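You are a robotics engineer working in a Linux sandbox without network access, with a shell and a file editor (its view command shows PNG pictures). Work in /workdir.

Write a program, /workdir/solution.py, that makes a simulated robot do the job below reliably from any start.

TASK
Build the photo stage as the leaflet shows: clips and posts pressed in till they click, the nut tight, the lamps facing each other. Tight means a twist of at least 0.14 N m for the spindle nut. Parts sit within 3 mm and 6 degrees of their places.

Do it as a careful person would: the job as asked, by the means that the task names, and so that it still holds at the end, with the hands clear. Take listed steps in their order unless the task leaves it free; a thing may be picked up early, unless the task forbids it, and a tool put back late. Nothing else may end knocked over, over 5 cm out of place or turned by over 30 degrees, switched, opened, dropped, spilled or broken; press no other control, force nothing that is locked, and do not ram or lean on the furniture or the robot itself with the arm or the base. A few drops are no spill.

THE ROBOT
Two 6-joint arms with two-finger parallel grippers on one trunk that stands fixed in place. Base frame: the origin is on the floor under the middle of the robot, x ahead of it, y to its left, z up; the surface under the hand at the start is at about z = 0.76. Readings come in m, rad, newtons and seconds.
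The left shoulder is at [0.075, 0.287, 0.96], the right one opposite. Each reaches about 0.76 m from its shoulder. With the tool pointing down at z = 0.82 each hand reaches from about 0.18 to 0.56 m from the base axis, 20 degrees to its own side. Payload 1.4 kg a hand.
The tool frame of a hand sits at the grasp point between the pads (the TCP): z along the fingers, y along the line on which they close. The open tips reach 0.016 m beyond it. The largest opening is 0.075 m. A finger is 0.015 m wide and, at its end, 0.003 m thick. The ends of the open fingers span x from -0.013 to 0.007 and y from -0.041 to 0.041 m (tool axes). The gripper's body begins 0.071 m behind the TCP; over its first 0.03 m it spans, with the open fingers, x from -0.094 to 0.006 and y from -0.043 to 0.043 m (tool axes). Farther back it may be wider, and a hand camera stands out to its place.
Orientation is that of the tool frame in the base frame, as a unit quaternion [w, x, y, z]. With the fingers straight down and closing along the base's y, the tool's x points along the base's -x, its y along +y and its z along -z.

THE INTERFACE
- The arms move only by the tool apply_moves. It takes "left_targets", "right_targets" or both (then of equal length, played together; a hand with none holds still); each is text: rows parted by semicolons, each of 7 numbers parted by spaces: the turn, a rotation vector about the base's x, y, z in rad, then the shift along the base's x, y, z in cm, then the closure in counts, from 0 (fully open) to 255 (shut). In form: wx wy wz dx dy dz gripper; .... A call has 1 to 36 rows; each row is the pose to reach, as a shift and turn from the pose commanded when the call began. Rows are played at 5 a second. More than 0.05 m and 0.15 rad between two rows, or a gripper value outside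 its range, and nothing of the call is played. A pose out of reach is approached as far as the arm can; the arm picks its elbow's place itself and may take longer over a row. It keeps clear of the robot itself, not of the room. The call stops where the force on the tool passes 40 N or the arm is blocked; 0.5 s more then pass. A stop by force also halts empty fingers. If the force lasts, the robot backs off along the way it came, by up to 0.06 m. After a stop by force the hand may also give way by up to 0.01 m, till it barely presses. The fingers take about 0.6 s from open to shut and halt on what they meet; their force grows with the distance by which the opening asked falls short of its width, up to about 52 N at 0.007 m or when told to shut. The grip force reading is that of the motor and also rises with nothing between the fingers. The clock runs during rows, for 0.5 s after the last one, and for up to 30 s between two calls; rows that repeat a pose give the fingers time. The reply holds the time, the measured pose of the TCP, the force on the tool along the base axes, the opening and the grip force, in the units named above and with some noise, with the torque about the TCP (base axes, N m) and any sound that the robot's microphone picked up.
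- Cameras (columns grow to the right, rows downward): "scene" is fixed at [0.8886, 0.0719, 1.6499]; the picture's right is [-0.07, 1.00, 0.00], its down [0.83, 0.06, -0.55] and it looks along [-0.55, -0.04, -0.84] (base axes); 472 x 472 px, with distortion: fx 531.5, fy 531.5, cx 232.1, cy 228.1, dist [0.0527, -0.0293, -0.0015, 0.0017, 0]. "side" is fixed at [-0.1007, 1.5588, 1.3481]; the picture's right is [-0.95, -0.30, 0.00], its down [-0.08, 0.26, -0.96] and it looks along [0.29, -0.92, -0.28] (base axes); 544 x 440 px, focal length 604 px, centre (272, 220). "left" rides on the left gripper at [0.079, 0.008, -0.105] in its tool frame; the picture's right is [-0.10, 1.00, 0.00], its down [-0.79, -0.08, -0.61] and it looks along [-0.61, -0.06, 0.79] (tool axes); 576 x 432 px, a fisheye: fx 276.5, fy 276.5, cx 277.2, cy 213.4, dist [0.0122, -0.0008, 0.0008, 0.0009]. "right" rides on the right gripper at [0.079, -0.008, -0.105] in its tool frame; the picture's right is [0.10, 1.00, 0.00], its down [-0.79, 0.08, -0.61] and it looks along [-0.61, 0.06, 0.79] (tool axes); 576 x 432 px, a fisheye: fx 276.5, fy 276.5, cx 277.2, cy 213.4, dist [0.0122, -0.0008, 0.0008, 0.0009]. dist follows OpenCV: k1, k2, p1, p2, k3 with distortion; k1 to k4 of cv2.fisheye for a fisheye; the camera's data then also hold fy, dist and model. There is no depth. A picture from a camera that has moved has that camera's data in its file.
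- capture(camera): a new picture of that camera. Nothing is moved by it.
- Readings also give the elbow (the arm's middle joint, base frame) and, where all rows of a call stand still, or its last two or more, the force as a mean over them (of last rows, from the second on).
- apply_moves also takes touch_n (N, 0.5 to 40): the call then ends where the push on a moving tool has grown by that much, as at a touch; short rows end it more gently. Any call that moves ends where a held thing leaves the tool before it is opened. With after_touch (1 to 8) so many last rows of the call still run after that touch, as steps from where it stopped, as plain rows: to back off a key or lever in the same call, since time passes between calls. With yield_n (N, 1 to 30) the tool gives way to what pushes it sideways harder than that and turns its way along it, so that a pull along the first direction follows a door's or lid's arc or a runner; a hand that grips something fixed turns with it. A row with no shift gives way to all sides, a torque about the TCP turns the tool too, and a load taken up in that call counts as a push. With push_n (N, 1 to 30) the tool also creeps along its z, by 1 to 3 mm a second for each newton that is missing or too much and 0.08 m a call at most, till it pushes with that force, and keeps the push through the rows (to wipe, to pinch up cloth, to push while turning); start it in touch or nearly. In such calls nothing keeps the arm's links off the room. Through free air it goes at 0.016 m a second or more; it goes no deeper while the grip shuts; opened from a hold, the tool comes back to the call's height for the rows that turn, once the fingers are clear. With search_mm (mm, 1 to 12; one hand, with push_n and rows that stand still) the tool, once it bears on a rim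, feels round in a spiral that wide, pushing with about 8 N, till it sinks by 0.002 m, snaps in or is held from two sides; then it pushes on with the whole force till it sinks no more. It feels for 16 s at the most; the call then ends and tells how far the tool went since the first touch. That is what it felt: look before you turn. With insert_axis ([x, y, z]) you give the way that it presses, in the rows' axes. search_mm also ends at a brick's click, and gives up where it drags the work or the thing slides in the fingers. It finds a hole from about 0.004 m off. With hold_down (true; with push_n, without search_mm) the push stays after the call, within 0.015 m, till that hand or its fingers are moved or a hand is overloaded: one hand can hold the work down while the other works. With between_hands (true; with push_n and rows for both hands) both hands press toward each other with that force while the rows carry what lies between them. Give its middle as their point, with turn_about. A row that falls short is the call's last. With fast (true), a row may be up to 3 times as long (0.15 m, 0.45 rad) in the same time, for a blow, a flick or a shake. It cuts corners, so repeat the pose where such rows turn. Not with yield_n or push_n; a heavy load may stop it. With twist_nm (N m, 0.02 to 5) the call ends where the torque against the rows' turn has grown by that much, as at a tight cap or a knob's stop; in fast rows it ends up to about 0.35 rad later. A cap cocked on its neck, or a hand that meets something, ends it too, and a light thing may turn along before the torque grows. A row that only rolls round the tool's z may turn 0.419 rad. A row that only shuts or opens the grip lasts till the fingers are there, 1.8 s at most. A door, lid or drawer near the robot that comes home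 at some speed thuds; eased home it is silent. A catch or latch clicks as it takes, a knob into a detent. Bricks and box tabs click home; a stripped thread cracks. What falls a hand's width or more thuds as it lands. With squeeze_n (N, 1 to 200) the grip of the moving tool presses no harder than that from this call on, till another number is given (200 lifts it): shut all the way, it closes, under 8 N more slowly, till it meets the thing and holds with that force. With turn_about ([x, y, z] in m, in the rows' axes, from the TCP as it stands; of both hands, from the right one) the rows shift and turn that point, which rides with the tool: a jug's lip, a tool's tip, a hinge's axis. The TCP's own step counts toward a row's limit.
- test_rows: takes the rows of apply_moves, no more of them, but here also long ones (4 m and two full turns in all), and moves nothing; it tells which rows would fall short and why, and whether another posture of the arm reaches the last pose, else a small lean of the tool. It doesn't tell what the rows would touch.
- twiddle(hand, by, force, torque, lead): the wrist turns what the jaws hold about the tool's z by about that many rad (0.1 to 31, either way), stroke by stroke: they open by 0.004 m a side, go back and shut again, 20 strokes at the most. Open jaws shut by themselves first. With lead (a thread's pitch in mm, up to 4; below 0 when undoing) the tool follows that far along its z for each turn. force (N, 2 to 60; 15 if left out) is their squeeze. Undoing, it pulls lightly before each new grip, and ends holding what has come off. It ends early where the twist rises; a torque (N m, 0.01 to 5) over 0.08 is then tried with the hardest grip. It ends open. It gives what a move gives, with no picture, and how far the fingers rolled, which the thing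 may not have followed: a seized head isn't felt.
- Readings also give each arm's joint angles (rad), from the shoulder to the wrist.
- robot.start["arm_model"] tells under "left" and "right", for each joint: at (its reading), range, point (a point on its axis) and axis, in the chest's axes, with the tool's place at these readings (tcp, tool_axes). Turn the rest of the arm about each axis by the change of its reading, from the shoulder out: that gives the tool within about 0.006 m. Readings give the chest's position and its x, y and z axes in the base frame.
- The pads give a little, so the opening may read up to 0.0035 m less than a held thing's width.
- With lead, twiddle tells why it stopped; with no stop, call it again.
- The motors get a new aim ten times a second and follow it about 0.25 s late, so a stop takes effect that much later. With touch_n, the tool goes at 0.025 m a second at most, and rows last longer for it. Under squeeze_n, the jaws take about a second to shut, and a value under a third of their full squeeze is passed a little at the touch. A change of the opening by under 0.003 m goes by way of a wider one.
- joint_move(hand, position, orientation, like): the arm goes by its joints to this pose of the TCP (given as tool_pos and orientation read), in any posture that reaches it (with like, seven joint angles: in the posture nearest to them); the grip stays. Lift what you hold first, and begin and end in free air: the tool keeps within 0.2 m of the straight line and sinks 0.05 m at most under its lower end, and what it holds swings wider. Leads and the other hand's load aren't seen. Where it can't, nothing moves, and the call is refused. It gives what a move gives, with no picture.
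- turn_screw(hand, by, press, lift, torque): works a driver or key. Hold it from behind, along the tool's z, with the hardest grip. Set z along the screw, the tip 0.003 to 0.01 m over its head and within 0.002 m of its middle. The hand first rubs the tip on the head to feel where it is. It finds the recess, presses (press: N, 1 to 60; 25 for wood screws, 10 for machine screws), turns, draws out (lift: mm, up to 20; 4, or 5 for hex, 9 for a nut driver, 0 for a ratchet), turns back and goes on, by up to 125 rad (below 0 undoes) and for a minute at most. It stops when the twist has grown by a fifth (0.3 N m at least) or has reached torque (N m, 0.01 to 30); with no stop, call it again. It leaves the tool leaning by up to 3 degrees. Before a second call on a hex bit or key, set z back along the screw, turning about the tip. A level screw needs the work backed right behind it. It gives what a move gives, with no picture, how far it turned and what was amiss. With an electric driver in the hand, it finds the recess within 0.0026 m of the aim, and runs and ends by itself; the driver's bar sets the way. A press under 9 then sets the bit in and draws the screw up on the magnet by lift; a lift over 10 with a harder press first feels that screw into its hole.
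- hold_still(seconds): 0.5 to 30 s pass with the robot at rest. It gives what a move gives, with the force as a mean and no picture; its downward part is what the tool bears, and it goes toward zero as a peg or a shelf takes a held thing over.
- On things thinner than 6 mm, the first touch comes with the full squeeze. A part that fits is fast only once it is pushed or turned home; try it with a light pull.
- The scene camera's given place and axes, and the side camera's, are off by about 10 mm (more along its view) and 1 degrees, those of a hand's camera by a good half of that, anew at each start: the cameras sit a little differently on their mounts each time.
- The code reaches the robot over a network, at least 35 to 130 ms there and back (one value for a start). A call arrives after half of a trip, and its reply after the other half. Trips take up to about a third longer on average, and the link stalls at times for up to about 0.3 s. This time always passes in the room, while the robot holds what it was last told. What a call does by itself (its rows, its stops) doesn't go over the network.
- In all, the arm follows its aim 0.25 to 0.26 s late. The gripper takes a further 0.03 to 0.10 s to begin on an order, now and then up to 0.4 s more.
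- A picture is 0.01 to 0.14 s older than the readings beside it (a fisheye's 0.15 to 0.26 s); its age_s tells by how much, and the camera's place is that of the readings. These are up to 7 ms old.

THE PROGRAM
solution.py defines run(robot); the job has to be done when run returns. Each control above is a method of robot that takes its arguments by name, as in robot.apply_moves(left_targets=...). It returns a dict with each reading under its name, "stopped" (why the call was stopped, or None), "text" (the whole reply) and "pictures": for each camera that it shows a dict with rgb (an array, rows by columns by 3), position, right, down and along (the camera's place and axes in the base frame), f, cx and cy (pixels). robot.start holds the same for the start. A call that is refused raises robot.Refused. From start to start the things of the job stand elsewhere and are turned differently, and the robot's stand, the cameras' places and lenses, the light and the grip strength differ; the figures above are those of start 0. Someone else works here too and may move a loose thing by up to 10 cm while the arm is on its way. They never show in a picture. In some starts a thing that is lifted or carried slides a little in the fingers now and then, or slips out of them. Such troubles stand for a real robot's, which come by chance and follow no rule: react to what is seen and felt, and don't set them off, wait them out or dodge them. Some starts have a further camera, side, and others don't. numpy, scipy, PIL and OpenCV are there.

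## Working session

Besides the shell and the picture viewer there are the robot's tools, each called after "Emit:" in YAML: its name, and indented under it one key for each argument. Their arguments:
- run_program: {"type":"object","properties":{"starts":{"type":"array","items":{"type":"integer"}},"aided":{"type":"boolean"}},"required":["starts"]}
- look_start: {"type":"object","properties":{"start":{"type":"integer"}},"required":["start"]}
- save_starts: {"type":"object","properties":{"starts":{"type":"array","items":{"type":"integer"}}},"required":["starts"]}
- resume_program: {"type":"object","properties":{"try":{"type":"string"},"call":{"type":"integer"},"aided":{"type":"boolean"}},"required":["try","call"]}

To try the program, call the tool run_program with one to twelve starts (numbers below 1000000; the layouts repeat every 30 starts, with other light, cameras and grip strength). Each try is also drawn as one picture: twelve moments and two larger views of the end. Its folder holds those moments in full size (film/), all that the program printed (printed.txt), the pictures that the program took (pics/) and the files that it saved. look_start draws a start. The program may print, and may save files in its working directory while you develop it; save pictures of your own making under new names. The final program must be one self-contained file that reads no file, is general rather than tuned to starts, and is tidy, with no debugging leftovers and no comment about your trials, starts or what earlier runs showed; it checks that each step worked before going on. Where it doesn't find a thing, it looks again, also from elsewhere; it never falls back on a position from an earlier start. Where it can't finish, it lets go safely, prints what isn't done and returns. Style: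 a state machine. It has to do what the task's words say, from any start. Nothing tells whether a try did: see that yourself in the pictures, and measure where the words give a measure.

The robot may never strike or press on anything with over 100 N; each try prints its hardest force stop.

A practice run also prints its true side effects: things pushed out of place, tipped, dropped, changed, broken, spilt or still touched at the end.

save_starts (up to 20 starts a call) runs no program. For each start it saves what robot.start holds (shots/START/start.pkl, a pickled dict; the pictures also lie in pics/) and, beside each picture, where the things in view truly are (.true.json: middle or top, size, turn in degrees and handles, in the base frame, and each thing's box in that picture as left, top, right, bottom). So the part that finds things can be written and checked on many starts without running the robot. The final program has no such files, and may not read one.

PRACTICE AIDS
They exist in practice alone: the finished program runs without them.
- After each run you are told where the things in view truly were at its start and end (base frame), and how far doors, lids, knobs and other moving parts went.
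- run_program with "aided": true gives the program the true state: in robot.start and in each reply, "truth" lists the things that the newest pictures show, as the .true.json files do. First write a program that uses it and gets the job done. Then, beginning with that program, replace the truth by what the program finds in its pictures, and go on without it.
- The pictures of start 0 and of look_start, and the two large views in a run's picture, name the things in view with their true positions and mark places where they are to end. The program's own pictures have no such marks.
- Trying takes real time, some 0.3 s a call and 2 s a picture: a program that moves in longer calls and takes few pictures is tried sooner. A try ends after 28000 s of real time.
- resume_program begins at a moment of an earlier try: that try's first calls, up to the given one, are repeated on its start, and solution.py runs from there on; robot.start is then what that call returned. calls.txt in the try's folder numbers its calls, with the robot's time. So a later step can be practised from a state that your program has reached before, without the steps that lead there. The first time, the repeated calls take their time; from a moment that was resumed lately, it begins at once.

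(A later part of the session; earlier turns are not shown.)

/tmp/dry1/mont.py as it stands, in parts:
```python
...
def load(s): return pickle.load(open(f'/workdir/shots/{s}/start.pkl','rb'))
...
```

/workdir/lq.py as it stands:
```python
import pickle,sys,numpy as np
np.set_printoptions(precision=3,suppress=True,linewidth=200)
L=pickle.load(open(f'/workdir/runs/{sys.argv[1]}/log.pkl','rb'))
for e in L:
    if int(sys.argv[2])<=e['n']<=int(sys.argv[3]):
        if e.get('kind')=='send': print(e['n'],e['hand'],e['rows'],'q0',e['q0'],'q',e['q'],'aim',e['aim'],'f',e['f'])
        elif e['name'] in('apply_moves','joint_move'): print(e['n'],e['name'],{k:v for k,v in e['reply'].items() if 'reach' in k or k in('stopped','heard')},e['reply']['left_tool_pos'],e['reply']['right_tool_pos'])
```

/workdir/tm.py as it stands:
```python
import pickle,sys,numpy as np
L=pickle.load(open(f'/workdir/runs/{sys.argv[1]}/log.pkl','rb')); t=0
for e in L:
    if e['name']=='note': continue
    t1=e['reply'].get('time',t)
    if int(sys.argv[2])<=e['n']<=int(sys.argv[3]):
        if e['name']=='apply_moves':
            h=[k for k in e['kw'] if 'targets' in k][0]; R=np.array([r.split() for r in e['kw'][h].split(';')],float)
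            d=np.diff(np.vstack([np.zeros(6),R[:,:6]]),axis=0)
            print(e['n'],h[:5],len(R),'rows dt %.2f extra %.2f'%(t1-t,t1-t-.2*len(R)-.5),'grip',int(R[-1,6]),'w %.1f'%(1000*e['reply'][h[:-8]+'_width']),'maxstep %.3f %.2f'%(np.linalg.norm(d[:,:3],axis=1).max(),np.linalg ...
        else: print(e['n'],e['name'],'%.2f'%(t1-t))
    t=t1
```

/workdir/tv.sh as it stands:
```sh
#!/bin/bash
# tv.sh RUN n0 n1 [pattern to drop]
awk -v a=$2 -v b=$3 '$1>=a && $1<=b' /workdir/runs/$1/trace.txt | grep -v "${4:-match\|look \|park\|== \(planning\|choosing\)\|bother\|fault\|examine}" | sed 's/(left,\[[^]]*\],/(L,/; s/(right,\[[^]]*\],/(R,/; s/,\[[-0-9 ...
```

```bash
cd /workdir; for s in 1 17 18 22 24 25; do python tm.py 011_start$s 0 999 | awk -v s=$s '/rows/{b=int($1/100); a[b]=a[b]" "$8} END{printf "%s:",s; for(i=0;i<9;i++){n=split(a[i],v," "); if(n){asort(v); printf " %s",v[int(n/4)+1]}} print ""}' 2>/dev/null || echo awkfail; done; cat > /tmp/a.py <<'E'
import pickle,numpy as np
for run in ['011_start%d'%s for s in (1,17,18,22,24,25)]+['009_start7','008_start7','010_start7','009_start2']:
    try: L=pickle.load(open(f'runs/{run}/log.pkl','rb'))
    except Exception as e: print(run,e); continue
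    t=0; X=[]
    for e in L:
        if e['name']=='note': continue
        t1=e['reply'].get('time',t)
        if e['name']=='apply_moves':
            h=[k for k in e['kw'] if 'targets' in k][0]; X.append(t1-t-.5-.2*(e['kw'][h].count(';')+1))
        t=t1
    print(run,[np.percentile(x,25).round(2).item() for x in np.array_split(np.array(X),12)])
E
./py /tmp/a.py
```

```text
1: 0.20 0.90 0.90 0.90 0.90 0.90 0.90 0.90 0.90
17: 0.10 0.90 0.90 0.90 0.90 0.90 0.90 0.90 0.90
18: 0.10 0.90 0.70 -5.70 -5.20 0.90 0.90 0.90 0.90
22: 0.20 0.90 1.00 0.90 0.90 0.90 0.90 0.90 0.90
24: 0.10 0.90 0.90 0.90 0.90 0.90 0.90 0.90 0.90
25: 0.10 0.90 0.90 0.90 0.90
011_start1 [0.2, 0.9, 0.9, 0.9, 0.9, 0.9, 0.9, 0.9, 0.9, 0.9, 0.9, 0.9]
011_start17 [0.1, 0.9, 0.9, 0.9, 0.9, 0.8, 0.9, 0.9, 0.9, 0.9, 0.9, 0.9]
011_start18 [0.1, 0.9, 0.9, -0.18, -5.6, 0.9, 0.9, 0.9, 0.9, 0.9, 0.9, 0.9]
011_start22 [0.2, 0.9, 1.0, 1.0, 0.9, 0.9, 0.9, 0.9, 0.9, 0.9, 0.9, 0.9]
011_start24 [0.1, 0.9, 0.9, 0.9, 0.9, 0.9, 0.9, 0.9, 0.9, 0.9, 0.9, 0.8]
011_start25 [0.1, 0.15, 0.9, 0.9, 0.9, 0.9, 0.9, 0.9, 0.9, 0.9, 0.9, 0.9]
009_start7 [0.1, 0.1, 0.1, 0.1, 0.1, 0.1, 0.1, 0.1, 0.1, 0.1, 0.1, 0.1]
008_start7 [0.1, 0.1, 0.1, 0.1, 0.1, 0.1, 0.1, 0.1, 0.1, 0.1, 0.1, 0.1]
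010_start7 [0.1, 0.1, 0.1, 0.1, 0.1, 0.1, 0.1, 0.1, 0.1, 0.1, 0.1, 0.1]
009_start2 [0.1, 0.1, 0.1, 0.1, 0.1, 0.1, 0.1, 0.1, 0.1, 0.1, 0.1, 0.1]
```

```bash
cd /workdir; python tm.py 011_start1 78 100 | cut -c1-100; python tm.py 010_start7 0 999 | grep -n squeeze | head -5; grep -n squeeze src/e*.py | cut -c1-150 | head
```

```text
78 capture 0.00
79 left_ 2 rows dt 4.10 extra 3.20 grip 31 w 66.1 maxstep 0.000 0.00 {}
80 left_ 8 rows dt 3.10 extra 1.00 grip 31 w 66.1 maxstep 0.029 1.29 {}
81 left_ 3 rows dt 2.00 extra 0.90 grip 31 w 66.1 maxstep 0.064 3.36 {}
82 left_ 4 rows dt 2.30 extra 1.00 grip 31 w 66.1 maxstep 0.070 3.80 {}
83 left_ 6 rows dt 3.20 extra 1.50 grip 255 w 50.7 maxstep 0.000 0.00 {'squeeze_n': 40}
84 left_ 1 rows dt 2.60 extra 1.90 grip 255 w 50.7 maxstep 0.000 0.00 {}
85 left_ 9 rows dt 3.30 extra 1.00 grip 255 w 50.7 maxstep 0.032 2.42 {}
86 left_ 36 rows dt 8.80 extra 1.10 grip 255 w 50.7 maxstep 0.127 2.06 {}
87 left_ 9 rows dt 3.20 extra 0.90 grip 255 w 50.7 maxstep 0.072 3.47 {}
88 left_ 2 rows dt 2.60 extra 1.70 grip 255 w 50.7 maxstep 0.022 0.77 {}
89 left_ 1 rows dt 1.60 extra 0.90 grip 255 w 50.7 maxstep 0.000 0.00 {}
90 capture 0.00
91 left_ 3 rows dt 4.20 extra 3.10 grip 255 w 50.7 maxstep 0.055 1.18 {}
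92 right 32 rows dt 9.80 extra 2.90 grip 0 w 74.9 maxstep 0.101 3.73 {}
93 left_ 2 rows dt 3.00 extra 2.10 grip 255 w 50.7 maxstep 0.026 0.47 {}
94 left_ 7 rows dt 3.00 extra 1.10 grip 255 w 50.7 maxstep 0.079 0.91 {}
95 left_ 1 rows dt 1.60 extra 0.90 grip 255 w 50.7 maxstep 0.006 0.11 {}
96 left_ 7 rows dt 2.80 extra 0.90 grip 255 w 50.7 maxstep 0.054 0.92 {}
97 left_ 1 rows dt 1.60 extra 0.90 grip 255 w 50.7 maxstep 0.006 0.01 {}
98 left_ 7 rows dt 3.00 extra 1.10 grip 255 w 50.7 maxstep 0.066 0.86 {}
99 left_ 1 rows dt 1.70 extra 1.00 grip 255 w 50.7 maxstep 0.005 0.04 {}
100 left_ 1 rows dt 1.70 extra 1.00 grip 255 w 50.7 maxstep 0.000 0.00 {}
13:13 left_ 6 rows dt 3.20 extra 1.50 grip 255 w 25.2 maxstep 0.000 0.00 {'squeeze_n': 10}
22:22 left_ 6 rows dt 3.20 extra 1.50 grip 255 w 25.8 maxstep 0.000 0.00 {'squeeze_n': 10}
33:33 left_ 6 rows dt 3.20 extra 1.50 grip 255 w 25.4 maxstep 0.000 0.00 {'squeeze_n': 10}
42:42 left_ 6 rows dt 3.10 extra 1.40 grip 255 w 25.5 maxstep 0.000 0.00 {'squeeze_n': 10}
52:52 left_ 6 rows dt 3.40 extra 1.70 grip 255 w 24.9 maxstep 0.000 0.00 {'squeeze_n': 10}
src/e6.py:59:        S.reach(h,seat@pose(rz(ys[i0]))@G); a.shut(sq); say('squeeze %d'%sq)
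```

```bash
cd /workdir; python tm.py 011_start1 66 78 | cut -c1-100;  python tm.py 011_start25 66 82 | cut -c1-100; python tm.py 011_start17 94 106 | cut -c1-100
```

```text
66 capture 0.00
67 left_ 13 rows dt 10.60 extra 7.50 grip 0 w 74.9 maxstep 0.053 3.00 {}
68 left_ 1 rows dt 2.00 extra 1.30 grip 0 w 74.9 maxstep 0.000 0.00 {}
69 capture 0.00
70 left_ 12 rows dt 34.80 extra 31.90 grip 0 w 74.9 maxstep 0.065 2.10 {}
71 left_ 1 rows dt 2.50 extra 1.80 grip 0 w 74.9 maxstep 0.000 0.00 {}
72 capture 0.00
73 left_ 11 rows dt 8.10 extra 5.40 grip 0 w 74.9 maxstep 0.104 2.62 {}
74 left_ 1 rows dt 1.80 extra 1.10 grip 0 w 74.9 maxstep 0.000 0.00 {}
75 capture 0.00
76 left_ 29 rows dt 37.50 extra 31.20 grip 0 w 74.9 maxstep 0.113 2.54 {}
77 left_ 1 rows dt 2.60 extra 1.90 grip 0 w 74.9 maxstep 0.000 0.00 {}
78 capture 0.00
66 left_ 28 rows dt 7.50 extra 1.40 grip 0 w 75.1 maxstep 0.068 2.30 {}
67 left_ 1 rows dt 0.80 extra 0.10 grip 0 w 75.1 maxstep 0.000 0.00 {}
68 capture 0.00
69 left_ 14 rows dt 4.40 extra 1.10 grip 0 w 75.1 maxstep 0.058 2.38 {}
70 left_ 1 rows dt 0.80 extra 0.10 grip 0 w 75.1 maxstep 0.000 0.00 {}
71 capture 0.00
72 left_ 18 rows dt 4.90 extra 0.80 grip 0 w 75.1 maxstep 0.067 1.91 {}
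73 left_ 1 rows dt 0.80 extra 0.10 grip 0 w 75.1 maxstep 0.000 0.00 {}
74 capture 0.00
75 left_ 13 rows dt 3.80 extra 0.70 grip 0 w 75.1 maxstep 0.069 2.63 {}
76 left_ 1 rows dt 0.80 extra 0.10 grip 0 w 75.1 maxstep 0.000 0.00 {}
77 capture 0.00
78 left_ 23 rows dt 5.40 extra 0.30 grip 0 w 75.1 maxstep 0.072 3.34 {}
79 left_ 1 rows dt 2.40 extra 1.70 grip 0 w 75.1 maxstep 0.000 0.00 {}
80 capture 0.00
81 left_ 2 rows dt 4.40 extra 3.50 grip 31 w 66.1 maxstep 0.000 0.00 {}
82 left_ 8 rows dt 3.20 extra 1.10 grip 31 w 66.1 maxstep 0.037 1.37 {}
94 left_ 1 rows dt 1.90 extra 1.20 grip 0 w 75.2 maxstep 0.000 0.00 {}
95 capture 0.00
96 left_ 16 rows dt 9.80 extra 6.10 grip 0 w 75.2 maxstep 0.090 2.04 {}
97 left_ 1 rows dt 2.30 extra 1.60 grip 0 w 75.2 maxstep 0.000 0.00 {}
98 capture 0.00
99 left_ 20 rows dt 64.70 extra 60.20 grip 0 w 75.2 maxstep 0.042 3.08 {}
100 left_ 1 rows dt 2.50 extra 1.80 grip 0 w 75.2 maxstep 0.000 0.00 {}
101 capture 0.00
102 left_ 2 rows dt 4.10 extra 3.20 grip 31 w 65.9 maxstep 0.000 0.00 {}
103 left_ 8 rows dt 3.10 extra 1.00 grip 31 w 65.9 maxstep 0.030 1.36 {}
104 left_ 4 rows dt 2.20 extra 0.90 grip 31 w 65.9 maxstep 0.051 2.68 {}
105 left_ 4 rows dt 2.20 extra 0.90 grip 31 w 65.9 maxstep 0.073 2.13 {}
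106 left_ 4 rows dt 2.30 extra 1.00 grip 31 w 65.8 maxstep 0.033 0.91 {}
```

```bash
cd /workdir; sed -n '74,84p' runs/011_start25/calls.txt; grep -n "wall" runs/011_start25/trace.txt | head -8; sed -n '62,80p' runs/011_start1/calls.txt;  grep -n "wall" runs/011_start1/trace.txt | head -6; for s in 18 22 24; do python tm.py 011_start$s 50 110 | awk '/ 1 rows/{printf "%s:%s ",$1,$8}'; echo; grep "== choosing" runs/011_start$s/trace.txt | head -1; done
```

```text
74 176.2 s capture
75 179.9 s apply_moves
76 180.7 s apply_moves
77 180.8 s capture
78 186.1 s apply_moves
79 188.5 s apply_moves
80 189.5 s capture
81 192.9 s apply_moves
82 196.1 s apply_moves
83 199.3 s apply_moves
84 202.5 s apply_moves
1:0 0 == starting None wall 0 cpu 1
6:8 11 == calibrating None wall 46 cpu 2
71:58 125 == surveying None wall 368 cpu 15
106:77 181 == choosing None wall 1396 cpu 162
107:77 181 == planning bearing ring wall 1396 cpu 162
109:77 181 == taking bearing ring wall 1398 cpu 162
117:86 208 == planning bearing ring wall 1451 cpu 163
120:86 208 == retreating bearing ring wall 1469 cpu 167
62 179.4 s capture
63 189.8 s apply_moves
64 199.1 s apply_moves
65 201.1 s apply_moves
66 202.5 s capture
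67 211.7 s apply_moves
68 213.7 s apply_moves
69 215.4 s capture
70 248.5 s apply_moves
71 251.0 s apply_moves
72 252.1 s capture
73 259.1 s apply_moves
74 260.9 s apply_moves
75 261.9 s capture
76 298.4 s apply_moves
77 301.0 s apply_moves
78 301.9 s capture
79 305.1 s apply_moves
80 308.2 s apply_moves
1:0 0 == starting None wall 0 cpu 1
6:8 11 == calibrating None wall 53 cpu 2
73:55 128 == surveying None wall 405 cpu 18
108:75 261 == choosing None wall 1472 cpu 153
109:75 261 == planning bearing ring wall 1472 cpu 153
111:75 261 == taking bearing ring wall 1474 cpu 154
50:0.10 53:0.10 56:0.00 59:1.30 60:1.50 63:1.40 66:1.30 70:30.10 71:1.80 74:1.00 77:1.20 80:1.90 86:1.80 90:0.90 96:0.90 98:0.80 100:0.80 102:0.80 104:0.80 105:0.90 107:3.20 
78 249 == choosing None wall 1421 cpu 143
52:0.20 55:0.10 58:0.20 61:0.20 65:0.20 68:0.10 71:0.20 74:1.10 81:2.00 85:1.00 91:1.00 93:1.00 94:1.00 96:4.50 100:1.00 102:1.70 104:0.90 106:0.90 108:1.00 110:0.90 
72 190 == choosing None wall 1414 cpu 154
53:0.10 56:0.10 59:0.10 60:0.10 63:1.50 64:1.30 67:1.40 71:1.10 74:1.80 77:1.10 78:1.80 81:1.20 84:1.90 89:0.90 93:0.90 99:0.80 100:0.90 102:3.00 106:1.90 108:0.90 
82 245 == choosing None wall 1451 cpu 150
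```

```bash
cd /workdir; cat t2.py; echo ------; cat sl.py; echo ------; cat n1.py; echo -----; cat p1.py; for s in 17 22; do grep -E "stroke|start_thread" runs/011_start$s/trace.txt | sed 's/(left,.*) ->/->/; s/(right,.*) ->/->/' | cut -c1-100; done
```

```text
from lg import *
run,hand=sys.argv[1:3]; n0,n1=map(int,sys.argv[3:5])
L=getlog(run)
for e in L:
    if n0<=e['n']<=n1 and e.get('kind')=='send' and e['hand']==hand and e['rows']>2:
        dq=e['q']-e['q0']; lag=e['aim']-e['q']; b=FRICTION+FRICTION_PER_NM*np.abs(weight_torque(hand,e['q']))
        dev=lag-np.where(dq>0,b[0],-b[1]); ok=np.abs(dq)>.04
        print(e['n'],e['rows'],'q',e['q'].round(2),'dev',' '.join('%4d'%(1000*d) if o else '   .' for d,o in zip(dev,ok)),'lee %.2f'%leeway(e['aim']))
------
"""show log: python sl.py run n0 n1"""
from lg import *
def show(run,n0=0,n1=9999,sends=True):
    L=getlog(run)
    for e in L:
        if not n0<=e['n']<=n1: continue
        k=e.get('kind')
        if k=='do':
            a=[np.round(v,4) if isinstance(v,float) else v for v in e['args'] if not isinstance(v,np.ndarray) and v is not None]
            off='' if e['off'] is None else 'off rot%s mm%s'%(np.round(np.degrees(e['off'][:3]),1),np.round(e['off'][3:]*1000,1))
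            if e['what']!='observe': print(e['n'],'  ',e['what'],*a,'->',e['result'] if not isinstance(e['result'],float) else round(e['result'],4),off)
        elif k=='match':
            d=offset(e['T'],e['before']); print(e['n'],'    match',e['hand'][0],e['thing'],'q%.2f'%e['quality'],e['count'],np.round(np.degrees(d[:3]),1),np.round(d[3:]*1000,1),'d%.0f'%(1000*np.linalg.norm(e['T'][:3,3]-e['cam'][:3,3])))
        elif k=='send' and sends:
            print(e['n'],'      send',e['hand'][0],e['rows'],'dq',np.round((e['q']-e['q0'])*1000).astype(int),'lag',np.round((e['aim']-e['q'])*1000).astype(int),'f',e['f'],'w',e['width'])
        elif 'reply' in e:
            r=e['reply']; t=[l for l in r['text'].split('\n') if not any(l.startswith(p) for p in('left joints','right joints','left_','right_','time','chest','truth','stops so far')) and l.strip()]
            if e['name']!='capture' and t: print(e['n'],'  TEXT',e['name'],[x[:160] for x in t])
            if e['name']=='capture': print(e['n'],'  capture',e['kw']['camera'])
if __name__=='__main__':
    show(sys.argv[1],*map(int,sys.argv[2:]))
------
import solution as Z,fake,numpy as np,sys
for s in range(30):
    f=fake.Fake(s); j=Z.Job(f); w=j.world
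    for t,(n,T) in zip((j.base,j.board),f.things): w.put(t,None,T,Z.spread(1,1,1,1))
    for n,T in f.things[2:]:
        t=[t for t in j.things if t.name==n and not t.found]
        if t: w.put(t[0],None,T,Z.spread(1,1,1,1))
    for st in j.steps[:3]: w.put([t for t in j.things if t.name==st.name][0],j.base,st.seat,Z.spread(1,1,1,1))
    h,G,y=j.best_stroke(j.steps[2]); print(s,h,'lean %.0f'%np.degrees(np.arcsin(G[0,2])),'%.2f'%np.ptp(y),j.goal(j.steps[2])[:2,3].round(3))
-----
"""planner on the true layouts"""
import os,time
os.environ['PARTS']='kin cam fit parts arm world find room plan seats'
from dev import *
import importlib.util
def truth(s):
    T={}
    for c in ['scene','left','right','side']:
        try: d=json.load(open(f'/workdir/shots/{s}/pics/000_{c}.true.json'))
        except: continue
        for t in d['things']: T[(t['name'],tuple(t['centre']))]=t
    return list(T.values())
KIND={'bearing ring':'ring','white platter':'platter','spindle nut':'nut','red plinth':'plinth','lamp post':'post','yellow card clip':'clip','lamp head':'lamp','orange filter':'orange','blue filter':'blue','green backdrop':'backdrop'}
def true_pose(t,k=0):
    n=KIND[t['name']];K=KINDS[n];yaw=np.radians(t['yaw'])
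    if n=='clip' and t['tilt']>60:
        r=K.rests[2 if t['foot_top_z'][1]-t['foot_top_z'][0]>.0225 else 1]
        return pose(rz(yaw),t['centre'][:2]+[t['foot_top_z'][0]])@r
    return pose(rz(yaw),t['centre'][:2]+[max(t['foot_top_z'][0],BOARD if t['tilt']>3 else 0)])
def make_world(s):
    class R: start=load(s)
    arms={h:Arm(R,h) for h in HANDS}; w=World(arms); tr=truth(s)
    b=[t for t in tr if t['name']=='stage base'][0]; base=w.add('base'); w.put(base,None,pose(rz(np.radians(b['yaw']+90)),b['centre'][:2]+[BASE_TOP]),spread(1,1,1,1))
    b=[t for t in tr if 'backdrop' in t['name']][0]; board=w.add('board'); w.put(board,None,pose(rz(np.radians(b['yaw'])),b['centre'][:2]+[BOARD])@pose(None,[-.055,-.293,0]),spread(1,1,1,1))
    for t in tr:
        if t['name'] in KIND: w.put(w.add(KIND[t['name']]),None,true_pose(t),spread(1,1,1,1))
    return w,base,board
def lean(o): return int(round(np.degrees(np.arccos(-(o.pose@o.grasp.T)[2,2]))))
if __name__=='__main__':
  for s in eval(sys.argv[1]):
    w,base,board=make_world(s); out=[]; t0=time.time()
    for st in leaflet_steps():
        c=[t for t in w.things if t.name==st.name and t.parent is None]; t1=time.time()
        if not c: out.append(st.name+' unseen'); st.thing=w.add(st.name); w.put(st.thing,st.host.thing if st.host else base,st.seat,spread(1,1,1,1)); continue
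        host=st.host.thing if st.host else base; goal=w.pose(host)@st.seat
        th=st.thing=min(c,key=lambda t:np.linalg.norm(t.T[:3,3]-goal[:3,3])); g=None; txt=''
        try:
            for i in range(6):
                p=Planner(w,th,board).plan(goal,st,g)
                if g is None: txt+=f'{p.take.hand[0].upper()}{lean(p.take)}'+'r'*p.take.grasp.rough+(f'({p.take.cost:.1f})' if p.take.cost>1.3 else '')
                if p.way=='seat': txt+=f'>{lean(p.then)}'+(f'({p.then.cost:.1f})' if p.then.cost>1.3 else ''); break
                if p.way=='board': txt+='_'; w.put(th,None,p.then.pose,spread(1,1,1,1)); g=None
                else: txt+='~'+p.then.hand[0].upper(); g=p.then.grasp; w.put(th,p.then.hand,inv(g.T),spread(1,1,1,1))
            else: txt+=' LOOP'
        except Trouble as e: txt+=' FAIL'
        out.append(st.name[:4]+':'+txt+('[%.0fs]'%(time.time()-t1) if time.time()-t1>8 else '')); w.put(th,host,st.seat,spread(1,1,1,1))
    print(s,' '.join(out),'%.0fs'%(time.time()-t0),flush=True)
232 746   [226] start_thread (spindle nut) -> True | off deg [-0.2  0.6  0. ] mm [-0.8 -0.   7.1]
235 753   [235] best_stroke (spindle nut) -> (left,[-0.0004  0.      0.0195],[ 1.6   1.55  1.5  ... 
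252 805   [239] stroke -> (4.05,0.01216) 
266 848   [254] stroke -> (4.05,0.01864) 
281 892   [268] stroke -> (4.05,0.009774) 
295 935   [283] stroke -> (4.05,0.01473) 
312 983   [300] stroke -> (4.05,0.01494) 
327 1027   [314] stroke -> (4.05,0.01409) 
349 1083   [329] stroke -> (4.05,0.01058) 
383 1162   [351] stroke -> (4.05,0.01021) 
423 1250   [388] stroke -> (3.45,0.03366) 
437 1284   [427] stroke -> (0.15,0.03193) 
208 590   [202] start_thread (spindle nut) -> True | off deg [-0.6 -0.3  0. ] mm [-0.1  0.1  8.1]
211 597   [211] best_stroke (spindle nut) -> (left,[-0.0029  0.      0.0203],[ 1.3   1.25  1.2  ... 
234 660   [220] stroke -> (3.45,0.008376) 
246 699   [235] stroke -> (3.45,0.0114) 
258 737   [247] stroke -> (3.45,0.009351) 
270 776   [259] stroke -> (3.45,0.004498) 
287 823   [276] stroke -> (3.45,0.008905) 
300 863   [288] stroke -> (3.45,0.005268) 
314 905   [301] stroke -> (3.45,0.008057) 
331 953   [315] stroke -> (3.45,0.01123) 
365 1033   [335] stroke -> (3.45,0.004665) 
397 1109   [366] stroke -> (3.45,0.007581) 
420 1164   [399] stroke -> (1.5,0.03681) 
429 1187   [423] stroke -> (0.15,0.04546) 
```

```bash
cd /workdir; ./tv.sh 011_start18 212 270 'park\|loose' | cut -c1-200 | head -50; python lq.py 011_start18 249 256 | cut -c1-250;  grep -i "nut" runs/011_start18/film/*.txt 2>/dev/null | head -3
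```

```text
214 634 look left pic 38
214 634 match base q 0.87 n 362 s 0.73 [-0.1 0.3 0.1] [-0. 0.3 -0.4]
214 634 match platter q 0.91 n 285 s 0.79 [0.4 0.1 0.1] [-0.1 0.2 0.1]
214 634 [211] examine (platter,map) -> True 
214 634 [214] fault (platter) -> None 
214 634 [214] fault (platter) -> None 
214 634 == finishing platter 
214 634 == choosing platter 
214 634 == planning spindle nut 
214 634 [214] plan ([0.4819 0.0597 0.815 ],spindle nut,None) -> Plan(Opt(left 0.12 w26 z[-0.0172 -0.0304 -0.9994] at [0.3129 0.0925 0.7659]), seat, Opt(left 0.11 w26 z[ 0
214 634 == taking spindle nut 
219 657 look left pic 39
219 657 match nut q 0.96 n 71 s 0.87 [-0.1 0.2 -0. ] [ 0.6 0.3 -0.1]
222 666 [220] reach (left) -> 0.00172 | [-0.1 0.1 0. ] mm [-168.4 33.1 -49.1] 
224 671 [222] touch_down (left) -> None | [-0.1 0.1 0. ] mm [-168.4 33.1 -49.1] strain [ 0. 0.81 0.43 -0.19 0. 0. ]
226 675 [224] close_on (nut,left,Grasp) -> True width 25.0 of 26.0
226 675 [214] grip (nut,Opt(left 0.12 w26 z[-0.0172 -0.0304 -0.9994] at [0.3129 0.0925 0.7659])) -> True 
227 678 == planning spindle nut 
227 678 [227] plan ([0.4818 0.0596 0.815 ],spindle nut,Grasp) -> Plan(Opt(left 0.00 w26 z[-0.0226 -0.0363 -0.9991] at [0.3144 0.0913 0.8079]), seat, Opt(left 0.01 w26 z[ 
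227 678 == seating spindle nut 
232 694 look left pic 40
232 694 match nut q 0.89 n 78 s 1.20 [-0.7 0.2 -0. ] [ 0.9 1.7 -0.9]
232 694 match base q 0.93 n 390 s 0.66 [-0.2 0. -0.1] [-0.6 -0.9 0.3]
232 694 match platter q 0.93 n 273 s 0.81 [-0. 0.1 -0. ] [ 0.1 0.6 -0.8]
232 694 [230] sight (spindle nut,(left)) -> None | [-1.1 -1.3 -0. ] mm [ 6.2 1. 30. ]
235 713 [233] watch (right,spindle nut) -> True 
238 719 [235] aim_at (spindle nut,(0,0),0.001) -> 0.0009528 | [-0.9 -1.4 -0. ] mm [ 3.9 -0.9 23.9]
240 721 look left pic 41
240 721 match nut q 0.91 n 77 s 1.25 [-0.8 0. -0. ] [ 0.2 1. -1.9]
240 721 match base q 0.93 n 391 s 0.67 [-0.1 0.1 -0.1] [-0.2 -0.5 0.2]
240 721 match platter q 0.94 n 270 s 0.82 [-0.2 -0. -0. ] [ 0.1 0.6 -0.7]
242 724 look right pic 42
242 724 match nut q 0.71 n 17 s 1.09 [-0.9 -0.3 -0. ] [-0.5 -0.7 2.4]
242 724 match base q 0.80 n 283 s 0.59 [0.1 0.4 0.2] [ 0.2 0.7 -0.8]
242 724 match platter q 0.88 n 256 s 0.66 [-0. 0. -0.] [1.1 0.2 0. ]
242 724 [238] sight (spindle nut,(left,right)) -> None | [-1.4 -1.4 -0. ] mm [ 4.2 -0. 22.9]
247 739 [242] aim_at (spindle nut,(0,0),0.0004) -> 0.0004498 | [-1.1 -1.6 -0. ] mm [ 3.1 -1.4 22.9]
248 742 [247] dip (left,0.01832) -> True | [ 0.1 -0.1 -0. ] mm [0.9 2. 5.2] 
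249 745 [248] push (L,3,0.002,1.2,9) -> True | [ 0.1 -0.2 -0. ] mm [1.5 1.7 5.3] strain [0. 0.7 0.81 0. 0. 0. ]
251 750 STOP None ['right hand out of reach, approached as far as the arm can']
254 755 STOP None ['right hand out of reach, approached as far as the arm can']
257 762 STOP None ['right hand out of reach, approached as far as the arm can']
260 766 STOP None ['right hand out of reach, approached as far as the arm can']
263 772 STOP None ['right hand out of reach, approached as far as the arm can']
266 777 STOP None ['right hand out of reach, approached as far as the arm can']
268 780 [248] start_thread (spindle nut) RAISED Trouble('the right hand was stopped on its way')
268 780 [227] insert (spindle nut) RAISED Trouble('the right hand was stopped on its way')
268 780 TROUBLE the right hand was stopped on its way
268 780 == retreating spindle nut 
269 783 == planning spindle nut 
249 apply_moves {'stopped': None} [0.481, 0.0477, 0.8388] [0.3733, 0.1032, 0.8619]
249 left 9 q0 [-0.466  0.901  1.079  1.154  0.042  1.836] q [-0.468  0.902  1.079  1.15   0.043  1.834] aim [-0.466  0.948  1.111  1.122  0.052  1.836] f [1.6, -0.7, 9.1]
250 apply_moves {'stopped': None} [0.481, 0.0486, 0.8406] [0.3733, 0.1033, 0.8619]
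250 left 2 q0 [-0.468  0.902  1.079  1.15   0.043  1.834] q [-0.466  0.899  1.079  1.154  0.043  1.836] aim [-0.463  0.897  1.078  1.16   0.053  1.845] f [-1.8, -0.1, 0.3]
251 apply_moves {'stopped': None, 'right hand out of reach, approached as far as the arm can': 'row 5 (row 5: the arm would meet the other arm; short by 0.006 m and 0.052 rad)'} [0.481, 0.0486, 0.8407] [0.3322, 0.107, 0.8592]
252 joint_move {'stopped': None} [0.481, 0.0486, 0.8407] [0.3328, 0.1059, 0.8586]
253 joint_move {'stopped': None} [0.481, 0.0479, 0.8408] [0.3318, 0.1066, 0.8581]
253 right 52 q0 [ 1.125  0.628  1.782 -0.065 -0.815 -0.422] q [ 1.175  0.584  1.768  0.117 -0.651 -0.195] aim [ 1.174  0.582  1.769  0.113 -0.651 -0.199] f [-0.6, 1.0, 0.4]
254 apply_moves {'stopped': None, 'right hand out of reach, approached as far as the arm can': 'row 2 (row 2: the arm would meet the other arm; short by 0.009 m and 0.0 rad)'} [0.481, 0.0479, 0.8408] [0.3316, 0.1048, 0.8585]
255 joint_move {'stopped': None} [0.481, 0.0479, 0.8408] [0.332, 0.1055, 0.8588]
256 joint_move {'stopped': None} [0.4807, 0.0475, 0.8408] [0.332, 0.1054, 0.8587]
256 right 6 q0 [ 1.175  0.584  1.768  0.117 -0.651 -0.195] q [ 1.174  0.583  1.763  0.129 -0.651 -0.195] aim [ 1.173  0.581  1.767  0.127 -0.649 -0.195] f [0.1, 0.5, 0.1]
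```

```bash
cd /workdir; ls; wc -l src/*; cat build.sh; free -m; nproc
```

```text
build.sh
cr.py
crop.py
dev.py
fake.py
g1.pkl
g1.py
g10.py
g11.py
g2.py
g3.py
g4.py
g5.py
g6.pkl
g6.py
g7.py
g8.pkl
g8.py
g9.py
h1.py
h2.py
h3.py
k1.py
lg.py
log.pkl
lq.py
m2.py
mkres.py
mont.py
n1.py
ov.py
p1.py
p2.py
pd.py
pics
plot.py
py
q1.py
q2.py
runs
sh.py
shots
sl.py
solution.py
src
src_bak1
src_old
start0
sub.py
t1.py
t2.py
t3.py
tm.py
tt.py
tv.sh
v
   166 src/arm.py
   202 src/body.py
    69 src/cam.py
    47 src/e1.py
    49 src/e2.py
   103 src/e3.py
    31 src/e4.py
    81 src/e5.py
    71 src/e6.py
    59 src/find.py
   316 src/fit.py
   317 src/fitter.py
   157 src/ground.py
   210 src/job.py
   198 src/kin.py
   127 src/parts.py
   286 src/plan.py
   135 src/rec.py
   118 src/room.py
   161 src/search.py
    33 src/seats.py
   126 src/skills.py
    10 src/state.py
   106 src/survey.py
   170 src/world.py
  3348 total
#!/bin/bash
cd /workdir/src; cat kin.py cam.py fit.py parts.py arm.py world.py find.py ground.py room.py plan.py seats.py body.py survey.py search.py skills.py fitter.py job.py $(for f in "$@"; do echo $f.py; done) > ../solution.py; cd ..; python -c "import solution"
               total        used        free      shared  buff/cache   available
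Mem:            3987         420        3486          13         340        3567
Swap:              0           0           0
2
```

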